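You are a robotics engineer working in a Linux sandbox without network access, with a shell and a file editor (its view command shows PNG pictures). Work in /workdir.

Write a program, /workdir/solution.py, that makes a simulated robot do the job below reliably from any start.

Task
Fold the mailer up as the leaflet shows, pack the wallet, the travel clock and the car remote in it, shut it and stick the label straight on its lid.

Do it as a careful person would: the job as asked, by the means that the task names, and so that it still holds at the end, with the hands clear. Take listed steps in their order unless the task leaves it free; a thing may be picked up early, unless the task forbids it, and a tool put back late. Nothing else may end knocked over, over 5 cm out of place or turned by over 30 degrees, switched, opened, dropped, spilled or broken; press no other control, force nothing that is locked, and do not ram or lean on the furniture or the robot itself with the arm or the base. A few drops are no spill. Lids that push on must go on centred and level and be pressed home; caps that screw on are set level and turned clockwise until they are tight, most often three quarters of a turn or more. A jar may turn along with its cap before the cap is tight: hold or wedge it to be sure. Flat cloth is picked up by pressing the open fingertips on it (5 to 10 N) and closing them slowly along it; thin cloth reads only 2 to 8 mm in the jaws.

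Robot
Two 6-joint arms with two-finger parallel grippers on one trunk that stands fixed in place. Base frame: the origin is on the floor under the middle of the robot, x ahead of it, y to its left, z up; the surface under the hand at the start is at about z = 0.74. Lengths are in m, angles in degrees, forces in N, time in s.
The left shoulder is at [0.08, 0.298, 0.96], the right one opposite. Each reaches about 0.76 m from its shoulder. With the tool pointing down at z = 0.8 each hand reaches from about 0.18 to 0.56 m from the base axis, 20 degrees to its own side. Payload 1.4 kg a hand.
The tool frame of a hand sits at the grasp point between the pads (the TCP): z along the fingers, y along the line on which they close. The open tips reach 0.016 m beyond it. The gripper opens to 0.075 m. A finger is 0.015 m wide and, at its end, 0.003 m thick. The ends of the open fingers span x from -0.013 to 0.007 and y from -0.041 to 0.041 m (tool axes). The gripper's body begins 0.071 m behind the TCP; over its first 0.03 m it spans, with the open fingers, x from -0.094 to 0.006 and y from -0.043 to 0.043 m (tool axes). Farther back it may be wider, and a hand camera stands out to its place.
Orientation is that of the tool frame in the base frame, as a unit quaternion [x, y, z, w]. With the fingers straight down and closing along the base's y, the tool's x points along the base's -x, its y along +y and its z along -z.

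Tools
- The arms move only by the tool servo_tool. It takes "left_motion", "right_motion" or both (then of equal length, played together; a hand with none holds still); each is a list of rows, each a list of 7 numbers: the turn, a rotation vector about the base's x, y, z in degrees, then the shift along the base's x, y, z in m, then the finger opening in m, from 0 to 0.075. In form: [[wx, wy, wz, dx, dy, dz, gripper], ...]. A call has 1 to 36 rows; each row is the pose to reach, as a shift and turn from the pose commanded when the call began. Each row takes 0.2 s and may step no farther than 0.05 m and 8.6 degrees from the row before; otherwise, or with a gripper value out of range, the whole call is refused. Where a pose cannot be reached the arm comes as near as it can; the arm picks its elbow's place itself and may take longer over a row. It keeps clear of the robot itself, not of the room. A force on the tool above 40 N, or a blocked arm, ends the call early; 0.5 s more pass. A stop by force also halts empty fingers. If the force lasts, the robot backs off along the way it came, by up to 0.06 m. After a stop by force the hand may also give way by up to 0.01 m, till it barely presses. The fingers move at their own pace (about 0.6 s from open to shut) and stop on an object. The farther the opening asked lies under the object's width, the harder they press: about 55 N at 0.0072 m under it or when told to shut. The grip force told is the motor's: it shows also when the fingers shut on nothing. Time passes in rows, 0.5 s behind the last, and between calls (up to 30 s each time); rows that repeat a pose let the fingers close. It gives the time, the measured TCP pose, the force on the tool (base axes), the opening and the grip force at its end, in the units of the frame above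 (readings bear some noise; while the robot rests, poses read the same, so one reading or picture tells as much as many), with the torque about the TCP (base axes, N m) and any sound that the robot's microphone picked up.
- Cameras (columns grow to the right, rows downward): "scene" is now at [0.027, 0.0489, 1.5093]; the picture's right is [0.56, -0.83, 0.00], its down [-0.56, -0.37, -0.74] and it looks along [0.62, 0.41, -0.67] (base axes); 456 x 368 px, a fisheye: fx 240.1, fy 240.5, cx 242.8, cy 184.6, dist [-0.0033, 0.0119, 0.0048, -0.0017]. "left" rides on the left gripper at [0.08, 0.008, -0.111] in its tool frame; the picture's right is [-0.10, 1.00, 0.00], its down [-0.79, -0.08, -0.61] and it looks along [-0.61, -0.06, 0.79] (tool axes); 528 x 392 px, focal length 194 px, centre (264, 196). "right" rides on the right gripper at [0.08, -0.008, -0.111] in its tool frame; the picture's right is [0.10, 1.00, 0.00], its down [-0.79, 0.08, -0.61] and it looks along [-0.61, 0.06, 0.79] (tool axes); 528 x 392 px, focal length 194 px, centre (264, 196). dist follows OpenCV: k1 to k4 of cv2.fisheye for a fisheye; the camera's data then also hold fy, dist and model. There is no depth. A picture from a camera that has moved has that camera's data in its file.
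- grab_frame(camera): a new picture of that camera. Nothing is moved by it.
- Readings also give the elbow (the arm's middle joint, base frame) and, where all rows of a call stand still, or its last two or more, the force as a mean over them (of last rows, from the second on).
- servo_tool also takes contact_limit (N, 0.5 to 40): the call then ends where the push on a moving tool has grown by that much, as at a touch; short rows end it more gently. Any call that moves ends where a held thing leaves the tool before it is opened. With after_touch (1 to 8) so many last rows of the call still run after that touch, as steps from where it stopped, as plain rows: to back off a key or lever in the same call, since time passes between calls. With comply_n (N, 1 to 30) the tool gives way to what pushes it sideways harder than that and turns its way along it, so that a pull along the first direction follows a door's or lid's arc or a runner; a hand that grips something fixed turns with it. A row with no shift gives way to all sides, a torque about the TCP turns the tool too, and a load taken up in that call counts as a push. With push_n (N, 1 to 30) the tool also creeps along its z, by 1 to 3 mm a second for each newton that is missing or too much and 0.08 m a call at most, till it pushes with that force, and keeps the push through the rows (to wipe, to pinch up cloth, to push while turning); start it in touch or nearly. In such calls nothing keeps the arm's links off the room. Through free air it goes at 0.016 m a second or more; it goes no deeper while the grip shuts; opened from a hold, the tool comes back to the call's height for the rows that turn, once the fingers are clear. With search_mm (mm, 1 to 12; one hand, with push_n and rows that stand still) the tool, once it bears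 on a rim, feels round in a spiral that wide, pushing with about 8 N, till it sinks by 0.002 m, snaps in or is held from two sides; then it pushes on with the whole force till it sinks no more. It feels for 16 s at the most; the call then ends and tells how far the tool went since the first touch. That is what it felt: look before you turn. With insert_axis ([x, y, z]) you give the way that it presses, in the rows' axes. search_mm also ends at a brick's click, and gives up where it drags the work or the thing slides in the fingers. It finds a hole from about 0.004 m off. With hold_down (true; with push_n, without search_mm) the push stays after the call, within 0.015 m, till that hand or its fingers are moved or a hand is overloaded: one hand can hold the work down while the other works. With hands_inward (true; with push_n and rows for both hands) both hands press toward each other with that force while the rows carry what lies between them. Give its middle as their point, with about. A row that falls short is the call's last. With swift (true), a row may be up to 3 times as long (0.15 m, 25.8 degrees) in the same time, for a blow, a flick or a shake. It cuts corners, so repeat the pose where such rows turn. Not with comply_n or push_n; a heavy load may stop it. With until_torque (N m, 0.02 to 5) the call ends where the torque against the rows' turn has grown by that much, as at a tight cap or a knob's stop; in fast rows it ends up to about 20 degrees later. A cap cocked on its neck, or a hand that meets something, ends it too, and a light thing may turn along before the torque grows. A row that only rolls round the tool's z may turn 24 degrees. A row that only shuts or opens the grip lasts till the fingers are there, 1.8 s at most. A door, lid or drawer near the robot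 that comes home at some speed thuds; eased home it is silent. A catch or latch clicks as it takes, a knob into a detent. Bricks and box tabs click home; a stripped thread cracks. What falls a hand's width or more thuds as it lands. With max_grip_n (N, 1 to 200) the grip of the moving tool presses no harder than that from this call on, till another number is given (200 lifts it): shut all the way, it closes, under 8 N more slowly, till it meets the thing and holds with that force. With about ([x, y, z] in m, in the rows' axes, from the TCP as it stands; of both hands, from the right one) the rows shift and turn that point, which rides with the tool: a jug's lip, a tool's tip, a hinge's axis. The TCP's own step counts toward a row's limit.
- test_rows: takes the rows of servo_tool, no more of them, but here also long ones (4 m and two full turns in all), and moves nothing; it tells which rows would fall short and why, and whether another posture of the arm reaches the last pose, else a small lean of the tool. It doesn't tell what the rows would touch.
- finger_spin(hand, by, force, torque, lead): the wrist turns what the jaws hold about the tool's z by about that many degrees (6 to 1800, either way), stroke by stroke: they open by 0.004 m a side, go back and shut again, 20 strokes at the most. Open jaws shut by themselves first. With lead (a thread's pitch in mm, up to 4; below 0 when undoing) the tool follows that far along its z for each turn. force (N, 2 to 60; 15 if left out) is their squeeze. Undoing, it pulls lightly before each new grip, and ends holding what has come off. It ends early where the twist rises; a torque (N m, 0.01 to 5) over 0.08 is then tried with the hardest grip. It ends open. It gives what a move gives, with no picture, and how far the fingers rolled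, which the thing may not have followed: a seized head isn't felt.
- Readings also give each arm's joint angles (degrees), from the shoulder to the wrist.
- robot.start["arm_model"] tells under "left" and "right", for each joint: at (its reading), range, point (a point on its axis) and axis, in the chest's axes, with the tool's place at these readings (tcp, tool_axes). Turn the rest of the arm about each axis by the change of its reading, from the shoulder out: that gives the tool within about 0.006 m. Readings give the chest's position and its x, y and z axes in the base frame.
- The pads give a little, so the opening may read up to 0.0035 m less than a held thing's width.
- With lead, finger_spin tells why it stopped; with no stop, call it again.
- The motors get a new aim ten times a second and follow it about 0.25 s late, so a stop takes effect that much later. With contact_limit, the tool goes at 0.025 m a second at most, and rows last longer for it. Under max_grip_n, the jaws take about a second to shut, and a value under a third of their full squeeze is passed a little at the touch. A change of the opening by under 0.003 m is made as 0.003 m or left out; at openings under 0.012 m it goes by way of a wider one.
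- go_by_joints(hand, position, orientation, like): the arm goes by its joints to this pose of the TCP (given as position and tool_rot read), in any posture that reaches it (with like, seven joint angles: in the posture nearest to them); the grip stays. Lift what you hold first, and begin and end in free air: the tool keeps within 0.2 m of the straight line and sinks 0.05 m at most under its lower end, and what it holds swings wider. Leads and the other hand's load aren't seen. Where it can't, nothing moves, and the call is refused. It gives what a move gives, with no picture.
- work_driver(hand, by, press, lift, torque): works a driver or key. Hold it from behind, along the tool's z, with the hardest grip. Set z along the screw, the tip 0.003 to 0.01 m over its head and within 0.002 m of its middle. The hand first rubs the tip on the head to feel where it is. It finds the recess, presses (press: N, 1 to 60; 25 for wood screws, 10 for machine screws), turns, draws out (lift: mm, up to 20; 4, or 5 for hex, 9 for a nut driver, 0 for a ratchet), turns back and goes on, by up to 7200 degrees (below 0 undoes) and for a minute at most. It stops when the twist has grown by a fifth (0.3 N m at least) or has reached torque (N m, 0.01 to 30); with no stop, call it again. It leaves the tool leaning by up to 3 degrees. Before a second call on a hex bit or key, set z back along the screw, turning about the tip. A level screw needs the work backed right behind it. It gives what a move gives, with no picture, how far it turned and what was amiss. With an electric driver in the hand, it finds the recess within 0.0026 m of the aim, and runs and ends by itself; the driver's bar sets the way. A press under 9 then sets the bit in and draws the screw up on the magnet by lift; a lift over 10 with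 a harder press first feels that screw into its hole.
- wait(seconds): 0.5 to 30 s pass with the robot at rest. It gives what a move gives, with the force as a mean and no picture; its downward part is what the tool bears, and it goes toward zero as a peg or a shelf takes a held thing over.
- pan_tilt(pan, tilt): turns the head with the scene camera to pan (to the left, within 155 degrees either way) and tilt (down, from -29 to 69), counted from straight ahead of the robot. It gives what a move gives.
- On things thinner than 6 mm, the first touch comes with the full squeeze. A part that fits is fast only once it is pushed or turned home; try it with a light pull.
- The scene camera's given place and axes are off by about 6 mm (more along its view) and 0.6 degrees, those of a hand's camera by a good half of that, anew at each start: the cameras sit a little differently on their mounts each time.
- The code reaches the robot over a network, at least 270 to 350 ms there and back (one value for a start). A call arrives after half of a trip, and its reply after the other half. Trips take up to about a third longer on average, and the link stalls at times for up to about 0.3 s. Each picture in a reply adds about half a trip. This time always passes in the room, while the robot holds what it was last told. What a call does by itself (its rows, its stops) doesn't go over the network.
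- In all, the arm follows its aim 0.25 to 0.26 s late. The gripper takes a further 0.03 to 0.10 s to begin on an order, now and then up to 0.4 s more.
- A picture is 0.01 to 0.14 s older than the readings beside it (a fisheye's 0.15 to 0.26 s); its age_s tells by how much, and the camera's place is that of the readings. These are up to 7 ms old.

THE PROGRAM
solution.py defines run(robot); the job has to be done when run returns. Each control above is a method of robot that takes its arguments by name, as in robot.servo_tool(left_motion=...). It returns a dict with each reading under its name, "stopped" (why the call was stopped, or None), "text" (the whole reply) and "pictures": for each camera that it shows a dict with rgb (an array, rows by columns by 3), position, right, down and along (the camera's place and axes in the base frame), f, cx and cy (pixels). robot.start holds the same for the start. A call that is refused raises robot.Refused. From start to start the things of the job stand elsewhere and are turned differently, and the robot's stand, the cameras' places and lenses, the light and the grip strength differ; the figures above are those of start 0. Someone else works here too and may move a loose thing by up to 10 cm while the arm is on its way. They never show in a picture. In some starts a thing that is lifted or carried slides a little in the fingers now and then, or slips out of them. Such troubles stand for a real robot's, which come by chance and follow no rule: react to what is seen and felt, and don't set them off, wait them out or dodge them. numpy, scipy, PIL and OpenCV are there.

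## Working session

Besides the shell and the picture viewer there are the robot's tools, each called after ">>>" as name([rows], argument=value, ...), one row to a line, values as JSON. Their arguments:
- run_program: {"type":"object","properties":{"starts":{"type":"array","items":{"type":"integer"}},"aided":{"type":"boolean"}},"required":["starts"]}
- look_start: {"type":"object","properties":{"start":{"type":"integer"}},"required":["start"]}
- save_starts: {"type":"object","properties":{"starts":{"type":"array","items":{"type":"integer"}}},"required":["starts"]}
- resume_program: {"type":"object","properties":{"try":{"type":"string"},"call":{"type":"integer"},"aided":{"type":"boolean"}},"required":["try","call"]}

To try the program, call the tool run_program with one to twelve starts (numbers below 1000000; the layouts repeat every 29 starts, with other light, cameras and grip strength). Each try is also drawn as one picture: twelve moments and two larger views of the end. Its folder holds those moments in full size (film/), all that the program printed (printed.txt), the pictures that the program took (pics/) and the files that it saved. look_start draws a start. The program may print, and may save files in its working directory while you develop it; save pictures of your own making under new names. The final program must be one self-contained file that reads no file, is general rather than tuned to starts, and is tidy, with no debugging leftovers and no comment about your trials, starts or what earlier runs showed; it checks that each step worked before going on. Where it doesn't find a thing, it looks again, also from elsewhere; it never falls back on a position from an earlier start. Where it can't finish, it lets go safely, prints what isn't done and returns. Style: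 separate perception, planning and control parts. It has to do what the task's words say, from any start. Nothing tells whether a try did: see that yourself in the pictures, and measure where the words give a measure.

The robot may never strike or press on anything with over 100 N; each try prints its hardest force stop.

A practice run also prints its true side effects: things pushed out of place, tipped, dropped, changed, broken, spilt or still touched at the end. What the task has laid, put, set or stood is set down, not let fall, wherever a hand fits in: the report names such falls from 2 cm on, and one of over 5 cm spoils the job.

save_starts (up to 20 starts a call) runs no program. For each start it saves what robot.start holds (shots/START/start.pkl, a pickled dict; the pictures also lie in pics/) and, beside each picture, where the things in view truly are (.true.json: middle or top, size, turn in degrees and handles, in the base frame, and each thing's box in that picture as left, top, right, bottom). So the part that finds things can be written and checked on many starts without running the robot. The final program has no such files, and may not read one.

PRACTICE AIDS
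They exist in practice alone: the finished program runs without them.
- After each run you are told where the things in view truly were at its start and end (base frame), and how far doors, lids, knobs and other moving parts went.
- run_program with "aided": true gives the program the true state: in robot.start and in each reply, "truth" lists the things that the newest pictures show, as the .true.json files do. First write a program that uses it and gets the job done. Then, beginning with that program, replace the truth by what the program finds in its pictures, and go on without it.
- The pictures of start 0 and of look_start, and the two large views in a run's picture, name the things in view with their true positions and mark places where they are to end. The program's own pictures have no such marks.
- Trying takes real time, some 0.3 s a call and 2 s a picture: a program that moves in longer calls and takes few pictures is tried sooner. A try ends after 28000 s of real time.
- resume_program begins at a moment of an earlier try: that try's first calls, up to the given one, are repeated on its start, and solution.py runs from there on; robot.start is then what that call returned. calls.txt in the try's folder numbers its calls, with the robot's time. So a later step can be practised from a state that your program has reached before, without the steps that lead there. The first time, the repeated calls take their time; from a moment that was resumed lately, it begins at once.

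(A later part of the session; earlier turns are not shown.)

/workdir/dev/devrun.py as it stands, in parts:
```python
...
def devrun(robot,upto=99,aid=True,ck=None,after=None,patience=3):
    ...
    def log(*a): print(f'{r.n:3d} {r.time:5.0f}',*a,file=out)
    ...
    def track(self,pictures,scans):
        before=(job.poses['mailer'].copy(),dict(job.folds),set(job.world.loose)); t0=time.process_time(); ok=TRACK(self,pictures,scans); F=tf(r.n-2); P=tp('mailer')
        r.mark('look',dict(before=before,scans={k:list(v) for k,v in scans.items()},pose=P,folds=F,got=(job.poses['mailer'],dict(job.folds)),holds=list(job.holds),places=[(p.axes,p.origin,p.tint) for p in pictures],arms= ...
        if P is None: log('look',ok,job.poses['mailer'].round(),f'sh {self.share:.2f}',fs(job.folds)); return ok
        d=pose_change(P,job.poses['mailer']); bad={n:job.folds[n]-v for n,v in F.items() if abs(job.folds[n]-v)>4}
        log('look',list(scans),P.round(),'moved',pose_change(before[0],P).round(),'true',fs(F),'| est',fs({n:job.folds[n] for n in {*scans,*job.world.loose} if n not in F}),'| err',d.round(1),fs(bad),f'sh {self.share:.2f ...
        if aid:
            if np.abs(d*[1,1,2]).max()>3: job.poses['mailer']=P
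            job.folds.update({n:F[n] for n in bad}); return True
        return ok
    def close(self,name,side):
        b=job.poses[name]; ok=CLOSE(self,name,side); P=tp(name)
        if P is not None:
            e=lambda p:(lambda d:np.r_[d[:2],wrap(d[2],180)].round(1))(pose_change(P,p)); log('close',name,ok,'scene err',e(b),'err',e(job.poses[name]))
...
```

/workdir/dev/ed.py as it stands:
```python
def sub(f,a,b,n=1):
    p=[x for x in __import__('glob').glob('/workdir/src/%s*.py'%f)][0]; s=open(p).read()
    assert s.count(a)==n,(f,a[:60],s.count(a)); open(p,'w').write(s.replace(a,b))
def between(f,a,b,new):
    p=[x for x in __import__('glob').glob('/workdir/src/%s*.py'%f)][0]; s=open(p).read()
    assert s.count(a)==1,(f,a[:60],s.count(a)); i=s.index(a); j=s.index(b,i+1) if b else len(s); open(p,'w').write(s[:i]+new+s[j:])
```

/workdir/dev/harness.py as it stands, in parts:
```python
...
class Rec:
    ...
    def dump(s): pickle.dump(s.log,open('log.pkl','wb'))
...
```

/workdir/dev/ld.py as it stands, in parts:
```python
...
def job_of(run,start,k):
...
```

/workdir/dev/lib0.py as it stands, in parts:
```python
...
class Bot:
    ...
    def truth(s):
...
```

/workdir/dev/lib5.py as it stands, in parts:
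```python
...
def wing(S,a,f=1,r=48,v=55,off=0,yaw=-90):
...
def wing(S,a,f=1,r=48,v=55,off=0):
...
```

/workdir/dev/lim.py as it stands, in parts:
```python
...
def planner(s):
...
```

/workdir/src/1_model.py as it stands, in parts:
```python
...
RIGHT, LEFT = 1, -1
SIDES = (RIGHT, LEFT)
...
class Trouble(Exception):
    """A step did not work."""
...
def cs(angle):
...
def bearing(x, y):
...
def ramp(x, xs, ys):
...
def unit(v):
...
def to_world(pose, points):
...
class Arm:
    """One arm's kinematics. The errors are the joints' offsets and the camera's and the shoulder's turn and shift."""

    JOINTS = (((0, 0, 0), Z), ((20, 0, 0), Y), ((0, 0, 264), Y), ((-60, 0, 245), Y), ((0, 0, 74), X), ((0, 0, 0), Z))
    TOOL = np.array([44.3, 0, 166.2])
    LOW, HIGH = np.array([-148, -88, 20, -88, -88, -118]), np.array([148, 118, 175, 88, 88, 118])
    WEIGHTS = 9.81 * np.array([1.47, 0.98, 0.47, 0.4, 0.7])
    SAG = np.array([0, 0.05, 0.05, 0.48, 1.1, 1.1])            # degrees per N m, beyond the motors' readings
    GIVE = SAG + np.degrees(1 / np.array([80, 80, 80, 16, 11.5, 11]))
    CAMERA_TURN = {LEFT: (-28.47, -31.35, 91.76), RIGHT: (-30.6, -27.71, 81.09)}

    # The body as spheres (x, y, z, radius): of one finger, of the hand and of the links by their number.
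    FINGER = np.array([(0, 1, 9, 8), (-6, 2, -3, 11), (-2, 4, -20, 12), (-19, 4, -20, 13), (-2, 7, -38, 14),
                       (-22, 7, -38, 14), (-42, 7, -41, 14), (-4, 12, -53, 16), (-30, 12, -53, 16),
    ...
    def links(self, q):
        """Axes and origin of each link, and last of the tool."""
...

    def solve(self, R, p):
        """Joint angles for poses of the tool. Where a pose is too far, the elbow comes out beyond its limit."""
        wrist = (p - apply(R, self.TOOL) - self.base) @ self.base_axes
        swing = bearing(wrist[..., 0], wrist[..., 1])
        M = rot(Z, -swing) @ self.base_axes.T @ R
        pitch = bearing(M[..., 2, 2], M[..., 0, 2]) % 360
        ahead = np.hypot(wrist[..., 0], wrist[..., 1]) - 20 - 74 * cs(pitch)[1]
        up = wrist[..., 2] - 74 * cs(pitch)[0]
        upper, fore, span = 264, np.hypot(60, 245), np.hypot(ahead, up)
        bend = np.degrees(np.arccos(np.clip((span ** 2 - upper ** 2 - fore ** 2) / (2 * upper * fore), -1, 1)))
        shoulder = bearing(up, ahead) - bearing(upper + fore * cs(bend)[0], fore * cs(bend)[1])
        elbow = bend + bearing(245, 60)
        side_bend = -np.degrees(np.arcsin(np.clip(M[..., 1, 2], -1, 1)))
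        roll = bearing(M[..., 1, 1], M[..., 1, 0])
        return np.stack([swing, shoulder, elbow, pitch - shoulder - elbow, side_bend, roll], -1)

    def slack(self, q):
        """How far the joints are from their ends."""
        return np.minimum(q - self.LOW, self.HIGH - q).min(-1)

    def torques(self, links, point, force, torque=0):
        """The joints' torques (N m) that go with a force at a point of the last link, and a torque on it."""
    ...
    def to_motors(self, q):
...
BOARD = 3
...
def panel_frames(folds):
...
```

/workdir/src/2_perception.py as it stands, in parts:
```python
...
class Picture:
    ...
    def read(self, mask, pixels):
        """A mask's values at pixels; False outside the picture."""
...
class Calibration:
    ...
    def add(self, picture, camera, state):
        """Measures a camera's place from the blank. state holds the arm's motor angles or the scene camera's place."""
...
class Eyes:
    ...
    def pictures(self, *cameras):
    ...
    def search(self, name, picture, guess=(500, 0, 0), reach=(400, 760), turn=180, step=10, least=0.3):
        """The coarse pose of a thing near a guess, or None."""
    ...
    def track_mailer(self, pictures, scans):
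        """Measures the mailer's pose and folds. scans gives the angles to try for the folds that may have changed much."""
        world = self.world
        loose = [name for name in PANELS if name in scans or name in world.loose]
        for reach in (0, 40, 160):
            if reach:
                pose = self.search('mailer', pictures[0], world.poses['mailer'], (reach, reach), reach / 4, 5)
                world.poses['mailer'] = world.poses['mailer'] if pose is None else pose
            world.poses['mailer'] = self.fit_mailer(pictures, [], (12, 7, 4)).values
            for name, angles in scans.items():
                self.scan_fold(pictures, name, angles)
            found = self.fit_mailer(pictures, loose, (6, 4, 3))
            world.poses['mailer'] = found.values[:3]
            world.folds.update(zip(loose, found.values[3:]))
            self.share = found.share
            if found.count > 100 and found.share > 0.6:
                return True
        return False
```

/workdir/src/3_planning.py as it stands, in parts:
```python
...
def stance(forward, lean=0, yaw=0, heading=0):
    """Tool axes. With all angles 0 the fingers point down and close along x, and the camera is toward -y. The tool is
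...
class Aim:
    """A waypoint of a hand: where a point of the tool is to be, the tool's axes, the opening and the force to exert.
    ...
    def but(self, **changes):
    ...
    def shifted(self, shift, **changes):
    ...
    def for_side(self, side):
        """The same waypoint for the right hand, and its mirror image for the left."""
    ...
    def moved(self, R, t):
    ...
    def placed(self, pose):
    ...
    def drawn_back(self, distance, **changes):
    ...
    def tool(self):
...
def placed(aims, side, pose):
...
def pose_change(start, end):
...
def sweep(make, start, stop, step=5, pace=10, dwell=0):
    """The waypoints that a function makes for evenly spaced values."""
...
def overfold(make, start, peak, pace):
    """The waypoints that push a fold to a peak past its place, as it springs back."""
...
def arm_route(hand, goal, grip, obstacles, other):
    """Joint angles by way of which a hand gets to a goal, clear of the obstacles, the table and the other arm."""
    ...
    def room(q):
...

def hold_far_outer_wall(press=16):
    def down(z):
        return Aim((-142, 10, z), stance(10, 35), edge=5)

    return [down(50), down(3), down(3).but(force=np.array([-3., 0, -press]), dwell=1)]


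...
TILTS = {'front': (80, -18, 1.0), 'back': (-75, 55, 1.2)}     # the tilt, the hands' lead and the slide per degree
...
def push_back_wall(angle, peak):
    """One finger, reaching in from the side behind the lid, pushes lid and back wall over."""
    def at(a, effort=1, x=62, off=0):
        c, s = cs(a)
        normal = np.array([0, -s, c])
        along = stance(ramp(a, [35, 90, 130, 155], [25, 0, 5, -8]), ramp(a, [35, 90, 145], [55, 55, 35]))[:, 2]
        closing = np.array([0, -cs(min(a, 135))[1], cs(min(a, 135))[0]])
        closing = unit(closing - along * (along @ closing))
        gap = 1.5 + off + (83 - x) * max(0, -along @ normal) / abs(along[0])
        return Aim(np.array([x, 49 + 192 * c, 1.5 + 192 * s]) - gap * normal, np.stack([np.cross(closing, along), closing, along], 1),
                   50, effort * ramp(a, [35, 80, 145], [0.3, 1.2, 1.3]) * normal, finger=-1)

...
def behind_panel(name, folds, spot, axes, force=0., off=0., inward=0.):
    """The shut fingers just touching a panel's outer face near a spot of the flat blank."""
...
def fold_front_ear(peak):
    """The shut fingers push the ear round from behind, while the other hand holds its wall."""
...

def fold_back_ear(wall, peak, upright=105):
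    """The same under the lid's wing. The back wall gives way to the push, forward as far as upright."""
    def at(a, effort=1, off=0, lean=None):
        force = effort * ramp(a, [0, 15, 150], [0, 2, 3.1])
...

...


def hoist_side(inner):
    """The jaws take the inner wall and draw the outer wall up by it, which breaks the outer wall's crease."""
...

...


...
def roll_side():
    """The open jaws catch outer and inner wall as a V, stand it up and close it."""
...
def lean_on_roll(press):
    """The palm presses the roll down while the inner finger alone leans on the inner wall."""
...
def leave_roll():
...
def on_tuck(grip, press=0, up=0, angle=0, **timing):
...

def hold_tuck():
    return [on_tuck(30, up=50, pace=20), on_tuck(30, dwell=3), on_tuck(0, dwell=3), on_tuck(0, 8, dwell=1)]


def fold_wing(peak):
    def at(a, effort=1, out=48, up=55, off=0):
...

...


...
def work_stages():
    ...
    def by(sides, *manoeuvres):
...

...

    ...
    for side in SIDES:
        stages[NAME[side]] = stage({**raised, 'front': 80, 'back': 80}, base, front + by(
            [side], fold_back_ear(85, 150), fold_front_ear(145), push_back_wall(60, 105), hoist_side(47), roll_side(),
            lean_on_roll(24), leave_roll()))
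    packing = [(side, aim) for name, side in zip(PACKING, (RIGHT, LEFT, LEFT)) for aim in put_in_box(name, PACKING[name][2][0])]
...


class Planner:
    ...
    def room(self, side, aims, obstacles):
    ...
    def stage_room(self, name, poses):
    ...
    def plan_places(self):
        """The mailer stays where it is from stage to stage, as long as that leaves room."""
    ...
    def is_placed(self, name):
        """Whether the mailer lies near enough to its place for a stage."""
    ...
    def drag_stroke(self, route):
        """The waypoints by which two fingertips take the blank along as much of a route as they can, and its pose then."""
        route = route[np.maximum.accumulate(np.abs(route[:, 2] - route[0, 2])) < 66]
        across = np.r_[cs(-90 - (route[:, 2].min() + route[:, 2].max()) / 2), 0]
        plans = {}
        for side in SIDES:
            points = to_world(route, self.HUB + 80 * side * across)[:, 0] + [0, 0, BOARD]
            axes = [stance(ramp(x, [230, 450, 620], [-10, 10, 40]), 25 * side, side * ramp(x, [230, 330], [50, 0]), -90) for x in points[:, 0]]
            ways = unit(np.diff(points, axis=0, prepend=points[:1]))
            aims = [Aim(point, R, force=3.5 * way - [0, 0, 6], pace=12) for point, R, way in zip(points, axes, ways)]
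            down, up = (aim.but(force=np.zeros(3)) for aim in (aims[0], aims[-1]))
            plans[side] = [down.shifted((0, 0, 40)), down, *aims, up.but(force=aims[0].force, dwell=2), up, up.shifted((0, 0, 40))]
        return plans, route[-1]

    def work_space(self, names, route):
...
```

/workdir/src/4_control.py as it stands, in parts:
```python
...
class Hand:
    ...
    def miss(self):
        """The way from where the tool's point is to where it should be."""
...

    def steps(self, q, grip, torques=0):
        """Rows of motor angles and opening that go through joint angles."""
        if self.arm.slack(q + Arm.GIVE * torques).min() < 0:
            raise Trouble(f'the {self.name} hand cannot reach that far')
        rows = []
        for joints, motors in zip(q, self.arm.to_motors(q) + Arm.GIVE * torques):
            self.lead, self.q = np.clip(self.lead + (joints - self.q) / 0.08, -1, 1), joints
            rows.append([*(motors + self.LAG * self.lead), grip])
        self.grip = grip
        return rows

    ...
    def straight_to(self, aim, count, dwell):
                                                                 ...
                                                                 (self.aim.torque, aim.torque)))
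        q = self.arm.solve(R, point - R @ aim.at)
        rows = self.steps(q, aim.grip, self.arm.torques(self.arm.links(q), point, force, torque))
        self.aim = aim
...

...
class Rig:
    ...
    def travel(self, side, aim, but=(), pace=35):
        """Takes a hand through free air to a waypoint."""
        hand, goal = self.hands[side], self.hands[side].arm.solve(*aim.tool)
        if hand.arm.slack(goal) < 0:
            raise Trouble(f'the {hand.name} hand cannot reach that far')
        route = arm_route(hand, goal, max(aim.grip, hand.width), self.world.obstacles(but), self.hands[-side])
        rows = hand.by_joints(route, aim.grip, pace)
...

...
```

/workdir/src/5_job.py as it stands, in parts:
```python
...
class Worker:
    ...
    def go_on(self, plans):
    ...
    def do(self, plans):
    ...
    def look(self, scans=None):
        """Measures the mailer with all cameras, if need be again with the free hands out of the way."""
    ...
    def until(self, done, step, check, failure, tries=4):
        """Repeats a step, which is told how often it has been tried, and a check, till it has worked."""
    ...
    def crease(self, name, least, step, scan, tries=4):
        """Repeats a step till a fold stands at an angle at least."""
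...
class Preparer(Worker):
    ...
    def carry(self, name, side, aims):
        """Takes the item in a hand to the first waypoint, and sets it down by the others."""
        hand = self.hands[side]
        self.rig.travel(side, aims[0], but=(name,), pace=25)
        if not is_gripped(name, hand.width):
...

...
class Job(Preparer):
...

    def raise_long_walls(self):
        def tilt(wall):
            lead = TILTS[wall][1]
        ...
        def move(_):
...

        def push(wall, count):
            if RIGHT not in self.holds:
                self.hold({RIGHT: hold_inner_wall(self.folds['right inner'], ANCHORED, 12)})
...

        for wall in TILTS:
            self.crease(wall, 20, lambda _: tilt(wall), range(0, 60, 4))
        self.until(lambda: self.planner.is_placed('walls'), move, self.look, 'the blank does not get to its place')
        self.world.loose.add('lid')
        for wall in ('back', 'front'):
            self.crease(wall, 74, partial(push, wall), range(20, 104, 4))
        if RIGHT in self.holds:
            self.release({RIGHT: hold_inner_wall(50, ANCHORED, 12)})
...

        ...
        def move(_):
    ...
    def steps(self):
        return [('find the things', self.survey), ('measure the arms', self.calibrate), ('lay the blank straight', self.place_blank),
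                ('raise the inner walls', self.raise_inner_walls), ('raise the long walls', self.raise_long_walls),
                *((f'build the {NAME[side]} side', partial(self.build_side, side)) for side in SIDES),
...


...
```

View /workdir/v/a.png

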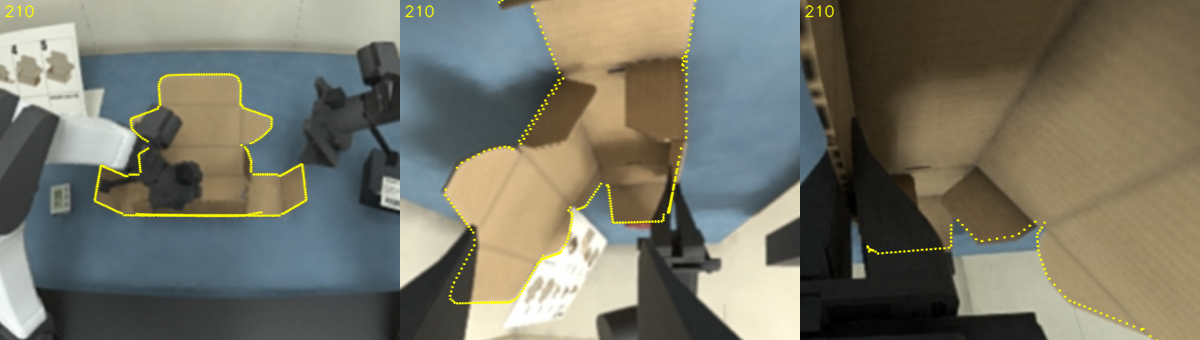

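```bash
cd /workdir; grep -n "drag\|look" runs/100_start8/dev.txt | head -20 | cut -c1-150; grep -n "drag\|look" runs/100_start18/dev.txt | head -4 | cut -c1-150; sed -n 90,100p runs/100_start6/calls.txt | cut -c1-200; cd dev; python looks.py 100 6 "(98,106)"
```

```text
9: 69   136 > drag_stroke [549. 118. 106.] [410.  35. 270.]
10: 77   162 look [] [539.  94. 134.] moved [ 44.   8. -35.] true  | est  | err [ 0.5 -0.1 -0.2]  sh 0.96 0.3s 
11: 77   162 > drag_stroke [540.  94. 133.] [410.  35. 270.]
12: 85   184 look [] [533.  81. 154.] moved [ 56.  15. -46.] true  | est  | err [ 0.8  0.4 -0.6]  sh 0.92 0.3s 
13: 85   184 > drag_stroke [534.  81. 153.] [410.  35. 270.]
14: 93   207 look [] [517.  78. 169.] moved [ 53.  23. -50.] true  | est  | err [ 0.1  0.3 -0.7]  sh 0.95 0.3s 
15: 93   207 > drag_stroke [517.  78. 168.] [410.  35. 270.]
16:101   230 look [] [ 509.   74. -177.] moved [ 60.  23. -50.] true  | est  | err [ 0.2  0.7 -0.7]  sh 0.91 0.3s 
17:101   230 > drag_stroke [509.  75. 182.] [410.  35. 270.]
18:109   253 look [] [ 490.   80. -161.] moved [ 65.  29. -47.] true  | est  | err [ 1.1  0.7 -0.5]  sh 0.90 0.3s 
19:109   253 > drag_stroke [491.  81. 198.] [410.  35. 270.]
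20:117   276 look [] [ 476.   79. -144.] moved [ 56.  38. -45.] true  | est  | err [ 1.   0.7 -0.2]  sh 0.92 0.3s 
21:117   276 > drag_stroke [477.  80. 215.] [410.  35. 270.]
22:125   299 look [] [ 457.   66. -126.] moved [ 47.  31. -36.] true  | est  | err [ 1.1  1.3 -0.5]  sh 0.94 0.3s 
23:125   299 > drag_stroke [458.  68. 233.] [410.  35. 270.]
24:133   321 look [] [ 440.   53. -112.] moved [ 30.  18. -22.] true  | est  | err [ 0.4  0.7 -0.5]  sh 0.95 0.2s 
25:133   321 > drag_stroke [441.  54. 247.] [410.  35. 270.]
26:141   343 look [] [ 428.   44. -103.] moved [ 18.   9. -13.] true  | est  | err [ 0.2  0.8 -0.3]  sh 0.96 0.1s 
27:141   343 > drag_stroke [428.  45. 256.] [410.  35. 270.]
28:149   364 look [] [422.  41. -98.] moved [12.  6. -8.] true  | est  | err [ 0.2  1.  -0.8]  sh 0.96 0.1s 
6: 60    95 > drag_stroke [211. 170. -81.] [365. 115. -82.]
7: 68   128 look [] [333. 126. -80.] moved [-32.  11.   2.] true  | est  | err [ 0.1 -0.3  0.1]  sh 0.97 0.1s 
8: 68   128 > drag_stroke [333. 126. -80.] [365. 115. -82.]
9: 76   148 look [] [357. 117. -80.] moved [-8.  2.  2.] true  | est  | err [ 0.8 -0.4 -0.1]  sh 0.97 0.1s 
90 175.6 s grab_frame
91 182.4 s servo_tool
92 186.0 s servo_tool
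93 193.2 s servo_tool
94 197.2 s servo_tool
95 200.5 s servo_tool
96 200.8 s grab_frame
97 201.2 s grab_frame
98 201.7 s grab_frame
99 206.0 s servo_tool
100 209.1 s servo_tool
98 {}
106 {}
```

View /workdir/runs/100_start6/film.png

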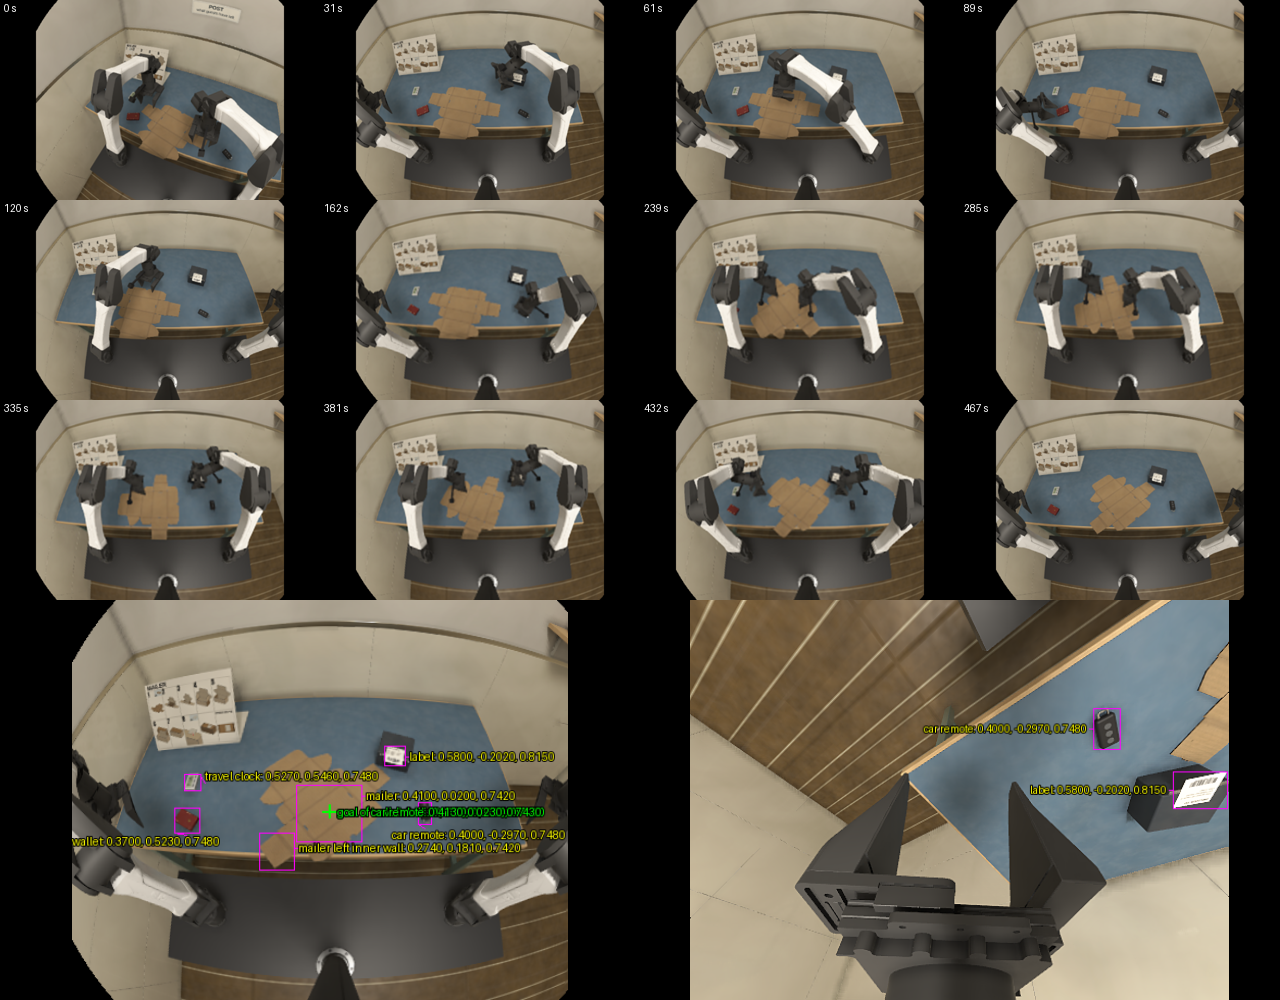

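```bash
cd /workdir; cat dev/wrap.py; cat > /tmp/x.py <<'EOF'
def exp(job,r,log):
    rig=job.rig; sgn=1
    def P():
        job.eyes.pictures('scene'); t=r.truth['mailer']; return np.array([1000*t['centre'][0],1000*t['centre'][1],t['yaw']])
    base=dict(press=6,pace=12,lean=25,yaw=0,fw=8,grip=0,lead=3.5,half=80)
    for v in ({},{'press':3,'lead':1.5},{'press':12,'lead':6},{'pace':25},{'lean':0},{'lean':35,'yaw':90},{'lean':10,'grip':20},{'lean':25,'yaw':45},{'lead':0},{'half':130}):
        o={**base,**v}; p0=P(); hub=to_world(p0,[[0,0,0]])[0]; plans={}
        sgn=1 if p0[2]<-85 else -1
        for side in SIDES:
            pts=np.array([hub+o['half']*side*np.r_[cs(p0[2]+sgn*a),0]+[0,0,3] for a in np.linspace(0,36,9)])
            R=stance(o['fw'],o['lean']*side,side*o['yaw'],-90); ways=unit(np.diff(pts,axis=0,prepend=pts[:1]))
            aims=[Aim(p,R,o['grip'],force=o['lead']*w-[0,0,o['press']],pace=o['pace'],finger=0) for p,w in zip(pts,ways)]
            if o['pace']>20: aims=aims[::4]
            down,up=(a.but(force=np.zeros(3)) for a in (aims[0],aims[-1]))
            plans[side]=[down.shifted((0,0,30)),down,aims[0].but(dwell=2),*aims[1:],up.but(force=aims[0].force,dwell=2),up,up.shifted((0,0,30))]
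            rig.travel(side,plans[side][0])
        rig.move({s:a[1:-2] for s,a in plans.items()}); miss=[job.hands[s].miss().round() for s in SIDES]
        rig.move({s:a[-2:] for s,a in plans.items()})
        log(v,pose_change(p0,P()).round(1),miss)
EOF
grep -n "== 3" runs/100_start11/dev.txt; dev/mk.sh "upto=3, ck='/workdir/runs/100_start11/ck3.pkl', after=exp" /tmp/x.py
```

```text
"""dev harness: logs calls, keeps pictures and truth on disk, checkpoints"""
import pickle, os, time, traceback, gzip
import numpy as np
class Rec:
    def __init__(s,robot):
        s.r=robot; s.start=robot.start; s.Refused=robot.Refused; s.n=0; s.f=open('log.bin','wb'); s.truth={}; s.time=0; s.log=print; s.put('start',{},robot.start)
    def put(s,n,k,r):
        s.time=r.get('time_s',s.time)
        for t in r.get('truth',[]): s.truth[t['name']]=dict(t,at=s.n)
        for a in r:
            if 'leant' in a or 'out of reach' in a or a=='heard': s.log('   NOTE',a,r[a])
        if r.get('stopped'): s.log('   STOP',r['stopped'][:110])
        pickle.dump((s.n,n,k,{a:b for a,b in r.items() if a not in('text','arm_model')}),s.f); s.f.flush()
    def mark(s,tag,data): pickle.dump((s.n,'mark',tag,data),s.f); s.f.flush()
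    def __getattr__(s,n):
        if n.startswith('__'): raise AttributeError(n)
        f=getattr(s.r,n)
        def g(**k):
            r=f(**k); s.n+=1; s.put(n,k,r); return r
        return g
def read(path):
    out=[]
    with open(path,'rb') as f:
        while True:
            try: out.append(pickle.load(f))
            except (EOFError,pickle.UnpicklingError): return out
15: 86   191 == 3 raise the inner walls
```

>>> resume_program(try="100_start11", call=86, aided=true)

```text
start 11: the program ran to its end; ended at 336 s after 65 calls; force stops 0; side effects: none; picture: runs/101_start11/film.png
truly, at the start (base frame, m): mailer middle [0.388, 0.004, 0.741], turned -81.0 degrees; wallet middle [0.401, 0.49, 0.748], turned 153.0 degrees; mailer inside top [0.392, 0.005, 0.743], turned -81.0 degrees; travel clock middle [0.325, 0.33, 0.748], turned 50.0 degrees; car remote middle [0.535, -0.195, 0.748], turned 34.0 degrees; label middle [0.376, -0.354, 0.815], turned -106.0 degrees; mailer left inner wall middle [0.355, 0.213, 0.741], turned to -0.0 degrees (shut 90.0, open 0.0); mailer left wall top middle [0.361, 0.175, 0.741], turned to -0.0 degrees (shut 90.0, open 0.0); mailer left outer wall middle [0.367, 0.137, 0.741], turned to -0.0 degrees (shut 90.0, open 0.0); label feeder middle [0.422, -0.367, 0.777], turned -106.0 degrees; mailer left back ear middle [0.451, 0.133, 0.741], turned to 0.0 degrees (shut 90.0, open 0.0); mailer left front ear middle [0.288, 0.107, 0.741], turned to -0.0 degrees (shut 90.0, open 0.0); mailer left lid wing middle [0.534, 0.142, 0.741], turned to 0.0 degrees (shut 90.0, open 0.0); mailer back wall middle [0.471, 0.018, 0.741], turned to -0.0 degrees (shut 90.0, open 0.0); mailer front wall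 middle [0.305, -0.009, 0.741], turned to 0.0 degrees (shut 90.0, open 0.0); mailer lid middle [0.553, 0.031, 0.741], turned to -0.0 degrees (shut 90.0, open 0.0)
truly, at the end (base frame, m): mailer middle [0.414, 0.019, 0.742], turned -107.0 degrees; wallet middle [0.401, 0.49, 0.748], turned 153.0 degrees; mailer inside top [0.418, 0.018, 0.743], turned -107.0 degrees; travel clock middle [0.394, 0.375, 0.748], turned 12.0 degrees; car remote middle [0.572, -0.275, 0.748], turned -28.0 degrees; label middle [0.376, -0.354, 0.815], turned -106.0 degrees; label feeder middle [0.422, -0.367, 0.777], turned -106.0 degrees
truly, parts that move: mailer left inner wall turns from 90 (shut) to 0 (open) degrees: -0 at the start, -0 to -0 on the way, 0 at the end; mailer left wall top turns from 90 (shut) to 0 (open) degrees: -0 at the start, -0 to 0.2 on the way, 0.2 at the end; mailer left outer wall turns from 90 (shut) to 0 (open) degrees: -0 at the start, -0 to -0 on the way, -0 at the end; mailer left back ear turns from 90 (shut) to 0 (open) degrees: 0 at the start, 0 to 0 on the way, 0 at the end; mailer left front ear turns from 90 (shut) to 0 (open) degrees: -0 at the start, -0 to -0 on the way, 0 at the end; mailer left lid wing turns from 90 (shut) to 0 (open) degrees: 0 at the start, 0 to 0 on the way, 0 at the end; mailer back wall turns from 90 (shut) to 0 (open) degrees: -0 at the start, -0 to -0 on the way, 0 at the end; mailer front wall turns from 90 (shut) to 0 (open) degrees: 0 at the start, 0 to 0 on the way, 0 at the end
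OK 336
```

```bash
cd /workdir; cat runs/101*/dev.txt | cut -c1-200
```

```text
 92   207 {} [  2.  -3. -12.] [array([-12.,   1.,  -2.]), array([19., -4., -1.])]
 98   217 {'press': 3, 'lead': 1.5} [4. 1. 8.] [array([12.,  3., -1.]), array([-13.,  -2.,  -2.])]
104   229 {'press': 12, 'lead': 6} [5. 4. 5.] [array([42., 16., -2.]), array([-26.,  -4.,  -3.])]
110   238 {'pace': 25} [ 4. -2. -8.] [array([-12.,  -0.,  -2.]), array([22., -2., -1.])]
116   250 {'lean': 0} [ 1.  2. 11.] [array([16.,  7., -1.]), array([-9.,  1., -1.])]
122   266 {'lean': 35, 'yaw': 90} [  5.  -4. -12.] [array([-15.,  -0.,  -5.]), array([20., -2., -4.])]
128   283 {'lean': 10, 'grip': 20} [-9. -6. 16.] [array([10.,  8., -2.]), array([-15.,  -4.,  -1.])]
134   296 {'lean': 25, 'yaw': 45} [  1.  -2. -12.] [array([-17.,  -2.,  -4.]), array([25., -4., -2.])]
140   308 {'lead': 0} [3. 1. 4.] [array([41., 14., -1.]), array([-29.,  -9.,  -3.])]
146   320 {'half': 130} [  2.  -2. -25.] [array([-6.,  1., -2.]), array([ 6., -4., -1.])]
146   320 > back_off
149   320 end 
151   336 END OK
```

```bash
cd /workdir/dev; cat > /tmp/a.py <<'EOF'
import sys; sys.path.insert(0,'/workdir/dev')
from lim import *
def tab(job,side,aims,pose):
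    arm=job.hands[side].arm
    for a in aims:
        b=a.for_side(side).placed(np.array(pose,float)); q=arm.solve(*b.tool); pq=q+arm.GIVE*arm.torques(arm.links(q),b.point,b.force,b.torque)
        if min(arm.slack(q),arm.slack(pq))<6: print('   ',a.point.round(),q.round(),round(arm.slack(q),1),round(arm.slack(pq),1))
j=job_of(100,8,4); print(j.hands[LEFT].arm.offsets); tab(j,LEFT,push_back_wall(28,146),[411,36,-89.6])
j=job_of(100,18,5); print(j.hands[RIGHT].arm.offsets); tab(j,RIGHT,fold_back_ear(56,153),[378,119,-81])
EOF
python /tmp/a.py
```

```text
[ 0.61  0.04 -0.3  -0.9   5.52  1.94]
    [ 62. 234.  63.] [-7. 84. 19. 44. 52. -7.] -1.0 -1.0
[ 0.64  0.58 -0.57 -1.74  1.45  0.68]
    [166. 102.  54.] [ 16.  88.  14.  77. -50. -11.] -6.2 -6.2
    [128.  99.  22.] [ 20.  91.  14.  69. -50.  -4.] -6.2 -6.2
```

```bash
cd /workdir; python - <<'EOF'
exec(open('/workdir/dev/ed.py').read())
sub(1,'''        """Joint angles for poses of the tool. Where a pose is too far, the elbow comes out beyond its limit."""''','''        """Joint angles for poses of the tool, or for the nearest ones where they are too far."""''')
sub(1,'''        upper, fore, span = 264, np.hypot(60, 245), np.hypot(ahead, up)
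''','''        upper, fore = 264, np.hypot(60, 245)
        span = np.minimum(np.hypot(ahead, up), upper + fore - 1)
''')
sub(1,'''        """How far the joints are from their ends."""
        return np.minimum(q - self.LOW, self.HIGH - q).min(-1)''','''        """How far the joints are from their ends, and the arm from full stretch at 3 mm to the degree."""
        reserve = 516 * (1 - cs((q[..., 2] - bearing(245, 60)) / 2)[0]) - 2
        return np.minimum(np.minimum(q - self.LOW, self.HIGH - q).min(-1), reserve / 3)''')
sub(1,"np.array([-148, -88, 20, -88, -88, -118])","np.array([-148, -88, 14, -88, -88, -118])")
sub(4,'''    def steps(self, q, grip, torques=0):
        """Rows of motor angles and opening that go through joint angles."""
        if self.arm.slack(q + Arm.GIVE * torques).min() < 0:
            raise Trouble(f'the {self.name} hand cannot reach that far')
        rows = []
        for joints, motors in zip(q, self.arm.to_motors(q) + Arm.GIVE * torques):
            self.lead, self.q = np.clip(self.lead + (joints - self.q) / 0.08, -1, 1), joints
            rows.append([*(motors + self.LAG * self.lead), grip])
''','''    def solve(self, R, p):
        q = self.arm.solve(R, p).clip(Arm.LOW, Arm.HIGH)
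        if np.linalg.norm(self.arm.tool(q)[1] - p, axis=-1).max() > 10:
            raise Trouble(f'the {self.name} hand cannot reach that far')
        return q

    def steps(self, q, grip, torques=0):
        """Rows of motor angles and opening that go through joint angles."""
        rows = []
        for joints, motors in zip(q, self.arm.to_motors(q) + Arm.GIVE * torques):
            self.lead, self.q = np.clip(self.lead + (joints - self.q) / 0.08, -1, 1), joints
            rows.append([*(motors + self.LAG * self.lead).clip(Arm.LOW + [-1, -1, 5, -1, -1, -1], Arm.HIGH + 1), grip])
''')
sub(4,"        q = self.arm.solve(R, point - R @ aim.at)\n","        q = self.solve(R, point - R @ aim.at)\n")
sub(4,'''        hand, goal = self.hands[side], self.hands[side].arm.solve(*aim.tool)
        if hand.arm.slack(goal) < 0:
            raise Trouble(f'the {hand.name} hand cannot reach that far')
        route = arm_route(hand, goal,''','''        hand = self.hands[side]
        route = arm_route(hand, hand.solve(*aim.tool),''')
sub(3,"stance(ramp(a, [35, 90, 130, 155], [25, 0, 5, -8])","stance(ramp(a, [35, 90, 130, 155], [40, 0, 5, -8])")
sub(3,'''        route = route[np.maximum.accumulate(np.abs(route[:, 2] - route[0, 2])) < 66]
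        across = np.r_[cs(-90 - (route[:, 2].min() + route[:, 2].max()) / 2), 0]
        plans = {}
        for side in SIDES:
            points = to_world(route, self.HUB + 80 * side * across)[:, 0] + [0, 0, BOARD]
            axes = [stance(ramp(x, [230, 450, 620], [-10, 10, 40]), 25 * side, side * ramp(x, [230, 330], [50, 0]), -90) for x in points[:, 0]]
            ways = unit(np.diff(points, axis=0, prepend=points[:1]))
            aims = [Aim(point, R, force=3.5 * way - [0, 0, 6], pace=12) for point, R, way in zip(points, axes, ways)]
            down, up = (aim.but(force=np.zeros(3)) for aim in (aims[0], aims[-1]))
            plans[side] = [down.shifted((0, 0, 40)), down, *aims, up.but(force=aims[0].force, dwell=2), up, up.shifted((0, 0, 40))]
        return plans, route[-1]
''','''        route = route[np.maximum.accumulate(np.abs(route[:, 2] - route[0, 2])) < 66]
        across = np.r_[cs(-90 - (route[:, 2].min() + route[:, 2].max()) / 2), 0]
        plans, furniture = {}, self.world.furniture()
        for side in SIDES:
            choices = [drag(side, to_world(route, self.HUB + radius * side * across)[:, 0]) for radius in (120, 100, 80)]
            plans[side] = max(choices, key=lambda aims: min(self.room(side, aims, furniture), 10))
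        return plans, route[-1]
''')
sub(3,'''def hold_far_outer_wall(press=16):''','''def drag(side, points):
    """In the world's frame: a fingertip presses on the blank and goes through points, and on for what it loses."""
    ways = unit(np.diff(points, axis=0, prepend=points[:1]))
    aims = [Aim(point + [0, 0, BOARD], stance(ramp(x, [230, 450, 620], [-10, 10, 40]), 18 * side, side * ramp(x, [230, 330], [50, 0]), -90),
                force=3.5 * way - [0, 0, 5], pace=12) for point, x, way in zip(points, points[:, 0], ways)]
    down, up = aims[0].but(force=np.zeros(3)), aims[-1].shifted(6 * ways[-1], force=np.zeros(3))
    return [down.shifted((0, 0, 40)), down, *aims, aims[-1].shifted(8 * ways[-1], dwell=2), up.but(force=aims[0].force), up,
            up.shifted((0, 0, 40))]


def hold_far_outer_wall(press=16):''')
sub(2,'''        for reach in (0, 40, 160):
            if reach:
                pose = self.search('mailer', pictures[0], world.poses['mailer'], (reach, reach), reach / 4, 5)
                world.poses['mailer'] = world.poses['mailer'] if pose is None else pose
            world.poses''','''        pose, folds = world.poses['mailer'], dict(world.folds)
        for reach, turn in ((0, 0), (40, 10), (160, 40), (200, 180)):
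            guess = self.search('mailer', pictures[0], pose, (reach, reach), turn, 5) if reach else pose
            if guess is None:
                continue
            world.poses['mailer'] = guess
            world.poses''')
sub(2,'''                return True
        return False''','''                return True
            world.poses['mailer'] = pose
            world.folds.update(folds)
        return False''')
EOF
python - <<'EOF'
p='/workdir/dev/devrun.py'; s=open(p).read()
s=s.replace("""        if aid:
            if np.abs(d*[1,1,2]).max()>3: job.poses['mailer']=P
            job.folds.update({n:F[n] for n in bad}); return True
        return ok
""","""        if aid:
            if np.abs(d*[1,1,2]).max()>3: job.poses['mailer']=P
            job.folds.update({n:F[n] for n in bad}); ok=True
        S['n']=r.n; job.rig.robot=None; st=job.planner.stages; job.planner.stages=None; pickle.dump((job,S),open(f'cl{r.n}.pkl','wb')); job.rig.robot=r; job.planner.stages=st
        return ok
""")
open(p,'w').write(s)
EOF
cd dev; sed -i 's/for s in (0,2,6,7,8,11,17,18,20,23,24,25)/for s in (0,2,6,7,8,11,17,18,20,23,24,25)/' /tmp/a.py; cat > places.py <<'EOF'
from lim import *
for s in (list(map(int,sys.argv[1:])) or (0,2,6,7,8,11,17,18,20,23,24,25)):
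    P=planner(s); t=time.time()
    try: P.plan_places()
    except Trouble as e: print(s,e)
    print(s,f'{time.time()-t:.0f}s',' '.join(f'{k}:{",".join(str(int(x)) for x in v)}={P.stage_room(k,v[None])[0]:.0f}' for k,v in P.places.items()))
EOF
python places.py
```

```text
0 5s prise:335,115,-90=20 front:395,135,-98=24 back:395,135,-98=24 walls:395,135,-82=24 right:380,155,-82=14 left:425,95,-82=24 pack:425,95,-82=24 shut:410,-5,-98=24
2 6s prise:410,35,-90=24 front:410,35,-90=24 back:410,35,-90=24 walls:395,-45,-82=24 right:410,35,-90=24 left:440,75,-74=23 pack:440,75,-74=24 shut:410,-45,-98=24
6 6s prise:410,35,-90=24 front:410,35,-90=24 back:410,35,-90=24 walls:410,35,-90=24 right:410,95,-90=24 left:410,35,-90=24 pack:425,35,-90=24 shut:410,-5,-98=24
7 5s prise:335,95,-90=24 front:380,135,-98=19 back:380,135,-98=24 walls:380,175,-82=11 right:365,135,-82=9 left:440,175,-74=24 pack:440,175,-74=24 shut:410,-5,-98=24
8 3s prise:410,35,-90=24 front:410,35,-90=24 back:410,35,-90=24 walls:410,35,-90=24 right:410,35,-90=24 left:410,35,-90=24 pack:425,35,-90=24 shut:410,-5,-98=24
11 8s prise:395,35,-82=24 front:395,35,-82=24 back:380,35,-82=24 walls:395,-25,-74=22 right:410,55,-90=24 left:380,-25,-98=24 pack:425,15,-90=24 shut:410,-25,-98=24
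17 8s prise:365,55,-90=24 front:395,75,-98=24 back:395,75,-98=24 walls:380,135,-74=18 right:380,115,-82=22 left:410,15,-90=24 pack:425,15,-90=24 shut:410,-5,-98=24
18 8s prise:335,115,-90=24 front:395,95,-98=24 back:395,95,-98=24 walls:395,95,-90=24 right:410,115,-90=20 left:410,35,-90=24 pack:425,35,-90=24 shut:410,-5,-98=24
20 7s prise:350,55,-90=24 front:395,115,-98=24 back:395,115,-98=24 walls:395,95,-90=24 right:440,-45,-106=24 left:410,35,-90=24 pack:425,35,-90=24 shut:410,-5,-98=24
23 6s prise:365,95,-90=24 front:395,95,-90=20 back:395,95,-90=24 walls:395,95,-90=24 right:410,115,-90=22 left:410,35,-90=24 pack:425,35,-90=24 shut:410,-5,-98=24
24 4s prise:410,35,-90=24 front:410,35,-90=24 back:410,35,-90=24 walls:410,35,-90=24 right:410,75,-90=24 left:410,75,-90=23 pack:425,55,-90=24 shut:410,-5,-98=24
25 3s prise:410,35,-90=24 front:410,35,-90=24 back:410,35,-90=24 walls:410,35,-90=24 right:410,35,-90=24 left:410,35,-90=24 pack:425,35,-90=24 shut:410,-5,-98=24
```

```bash
cd /workdir; python - <<'EOF'
exec(open('/workdir/dev/ed.py').read())
between(3,"def fold_back_ear(","def hoist_side(",'''def fold_back_ear(peak):
    """The same under the lid's wing."""
    def at(a, effort=1, off=0):
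        heading, lean, yaw = (ramp(a, [0, 60, 150], ys) for ys in ([5, -62, -73], [50, 50, 37], [14, 15, 0]))
        return behind_panel('right back ear', {'back': 90, 'right back ear': a}, (128, 94), stance(0, lean, yaw, heading),
                            effort * ramp(a, [0, 15, 150], [0, 2, 2.8]), off)

    back = sweep(lambda a: at(a, 0), peak - 8, 70, 10)
    return [at(0, off=14).drawn_back(50), at(0, off=14).but(dwell=1), *overfold(at, 5, peak, 5), *back, back[-1].drawn_back(80)]


''')
between(3,"def hold_tuck():","def fold_wing(",'''def hold_tuck(wall=90, lid=0, press=8):
    """The jaws take the tuck flap where it is, stand lid and back wall upright and press down through them."""
    (R0, t0), (R, t) = (panel_frames({'back': a, 'lid': b})['lid'] for a, b in ((90, 0), (wall, lid)))
    take = [on_tuck(30, up=50, pace=20), on_tuck(30, dwell=3), on_tuck(0, dwell=3)]
    return [*(aim.moved(R @ R0.T, t - R @ R0.T @ t0) for aim in take), on_tuck(0, 3), on_tuck(0, press, dwell=1)]


''')
sub(3,"""front + by(
            [side], fold_back_ear(85, 150), fold_front_ear(145), push_back_wall(60, 105), hoist_side(47), roll_side(),
            lean_on_roll(24), leave_roll()))""","""front + by([-side], hold_tuck(78)) + by(
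            [side], fold_back_ear(150), fold_front_ear(145), hoist_side(47), roll_side(), lean_on_roll(24), leave_roll()))""")
sub(5,'''    def raise_long_walls(self):
        def tilt(wall):''','''    def break_long_creases(self):
        def tilt(wall):''')
sub(5,'''        def push(wall, count):
            if RIGHT''','''        for wall in TILTS:
            self.crease(wall, 20, lambda _: tilt(wall), range(0, 60, 4))
        self.until(lambda: self.planner.is_placed('walls'), move, self.look, 'the blank does not get to its place')

    def raise_long_walls(self):
        def push(wall, count):
            if RIGHT''')
sub(5,'''        for wall in TILTS:
            self.crease(wall, 20, lambda _: tilt(wall), range(0, 60, 4))
        self.until(lambda: self.planner.is_placed('walls'), move, self.look, 'the blank does not get to its place')
        self.world.loose.add('lid')''','''        self.world.loose.add('lid')''')
sub(5,"('raise the long walls', self.raise_long_walls),","('break the long creases', self.break_long_creases),\n                ('raise the long walls', self.raise_long_walls),")
EOF
cat > /tmp/x.py <<'EOF'
def exp(job,r,log):
    job.world.loose.add('lid')
    for peak,wait in ((146,10),(146,0),(146,0),(150,0)):
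        A=push_back_wall(job.folds['back'],peak); k=[a.firm for a in A].index(True)+1
        job.do({LEFT:A[:k]}); job.eyes.pictures('scene',RIGHT)
        if wait: job.rig.read(r.wait(seconds=wait)); log('miss',job.hands[LEFT].miss())
        job.go_on({LEFT:A[k:]}); job.world.loose.add('back'); job.look({'back':range(20,104,4)})
EOF
dev/mk.sh "upto=5, ck='/workdir/runs/100_start11/ck4.pkl', after=exp" /tmp/x.py
```

```text
(no output)
```

>>> resume_program(try="100_start11", call=111, aided=true)

```text
start 11: the program ran to its end; ended at 530 s after 87 calls; force stops 0; side effects: none; picture: runs/102_start11/film.png
truly, at the start (base frame, m): mailer middle [0.388, 0.004, 0.741], turned -81.0 degrees; wallet middle [0.401, 0.49, 0.748], turned 153.0 degrees; mailer inside top [0.392, 0.005, 0.743], turned -81.0 degrees; travel clock middle [0.325, 0.33, 0.748], turned 50.0 degrees; car remote middle [0.535, -0.195, 0.748], turned 34.0 degrees; label middle [0.376, -0.354, 0.815], turned -106.0 degrees; mailer left inner wall middle [0.355, 0.213, 0.741], turned to -0.0 degrees (shut 90.0, open 0.0); mailer left wall top middle [0.361, 0.175, 0.741], turned to -0.0 degrees (shut 90.0, open 0.0); mailer left outer wall middle [0.367, 0.137, 0.741], turned to -0.0 degrees (shut 90.0, open 0.0); label feeder middle [0.422, -0.367, 0.777], turned -106.0 degrees; mailer left back ear middle [0.451, 0.133, 0.741], turned to 0.0 degrees (shut 90.0, open 0.0); mailer left front ear middle [0.288, 0.107, 0.741], turned to -0.0 degrees (shut 90.0, open 0.0); mailer left lid wing middle [0.534, 0.142, 0.741], turned to 0.0 degrees (shut 90.0, open 0.0); mailer back wall middle [0.471, 0.018, 0.741], turned to -0.0 degrees (shut 90.0, open 0.0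); mailer front wall middle [0.305, -0.009, 0.741], turned to 0.0 degrees (shut 90.0, open 0.0); mailer lid middle [0.553, 0.031, 0.741], turned to -0.0 degrees (shut 90.0, open 0.0)
truly, at the end (base frame, m): mailer middle [0.423, -0.02, 0.742], turned -81.0 degrees; wallet middle [0.401, 0.49, 0.748], turned 153.0 degrees; mailer inside top [0.427, -0.019, 0.743], turned -81.0 degrees; travel clock middle [0.394, 0.375, 0.748], turned 12.0 degrees; car remote middle [0.572, -0.275, 0.748], turned -28.0 degrees; label middle [0.376, -0.354, 0.815], turned -106.0 degrees; label feeder middle [0.422, -0.367, 0.777], turned -106.0 degrees
truly, parts that move: mailer left inner wall turns from 90 (shut) to 0 (open) degrees: -0 at the start, -0 to 86.4 on the way, 52.9 at the end; mailer left wall top turns from 90 (shut) to 0 (open) degrees: -0 at the start, -0 to 14.8 on the way, 0.5 at the end; mailer left outer wall turns from 90 (shut) to 0 (open) degrees: -0 at the start, -0.8 to 3.8 on the way, -0 at the end; mailer left back ear turns from 90 (shut) to 0 (open) degrees: 0 at the start, -1.3 to 0 on the way, -1.3 at the end; mailer left front ear turns from 90 (shut) to 0 (open) degrees: -0 at the start, -0 to -0 on the way, 0 at the end; mailer left lid wing turns from 90 (shut) to 0 (open) degrees: 0 at the start, 0 to 0.1 on the way, 0.1 at the end; mailer back wall turns from 90 (shut) to 0 (open) degrees: -0 at the start, -0 to 81.3 on the way, 80.9 at the end; mailer front wall turns from 90 (shut) to 0 (open) degrees: 0 at the start, 0 to 36.7 on the way, 36.5 at the end
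OK 530
```

```bash
cd /workdir; cat runs/102*/dev.txt | cut -c1-200
```

```text
111   271 == 4 break the long creases
126   321 look ['front'] [395.  30. -82.] moved [-1.  1. -0.] true li=53 ri=72 | est fr=36 | err [ 0.7 -0.1 -0. ]  sh 0.80 0.1s 
141   376 look ['back'] [394.  31. -82.] moved [-2.  1.  0.] true li=53 ri=71 | est fr=36 ba=28 | err [0.2 0.2 0.5]  sh 0.82 0.1s 
151   402 look [] [424. -23. -82.] moved [-1.  2. -0.] true li=53 ri=72 | est fr=37 ba=28 | err [-1.2 -0.2  0.3]  sh 0.80 0.1s 
154   420    trim [0.6] > [0.6] F 1.3>1.3 ri=71 rbe=-3 li=14 > ri=71 rbe=-3 li=14
157   432 miss [-1.1  -2.43  0.72]
162   442 look ['back'] [422. -23. -81.] moved [-1.  0.  1.] true li=53 ri=71 | est fr=36 ba=79 | err [-0.7 -0.9 -0.4]  sh 0.79 0.1s 
165   455    trim [-0.2] > [-0.2] F 1.3>1.3 ri=71 rbe=-5 li=13 > ri=71 rbe=-5 li=13
172   466 look ['back'] [422. -23. -81.] moved [1. 1. 0.] true li=53 ri=71 | est fr=36 ba=79 | err [-0.8 -0.3 -0.4]  sh 0.78 0.1s 
175   479    trim [-2.] > [-2.] F 1.3>1.3 ri=71 rbe=-5 li=13 > ri=71 rbe=-5 li=13
182   490 look ['back'] [422. -23. -81.] moved [1. 0. 0.] true li=53 ri=71 | est fr=35 ba=80 | err [ 0.4  0.2 -0.2]  sh 0.79 0.1s 
185   503    trim [1.1] > [1.1] F 1.3>1.3 ri=71 rbe=-6 li=17 > ri=71 rbe=-6 li=17
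192   514 look ['back'] [422. -23. -81.] moved [-0. -0.  0.] true li=53 ri=71 | est fr=36 ba=81 li=5 | err [-0.1 -0.7 -0.4]  sh 0.77 0.2s 
192   514 > back_off
196   519 end li=53 ri=51 rt=4
198   530 END OK
```

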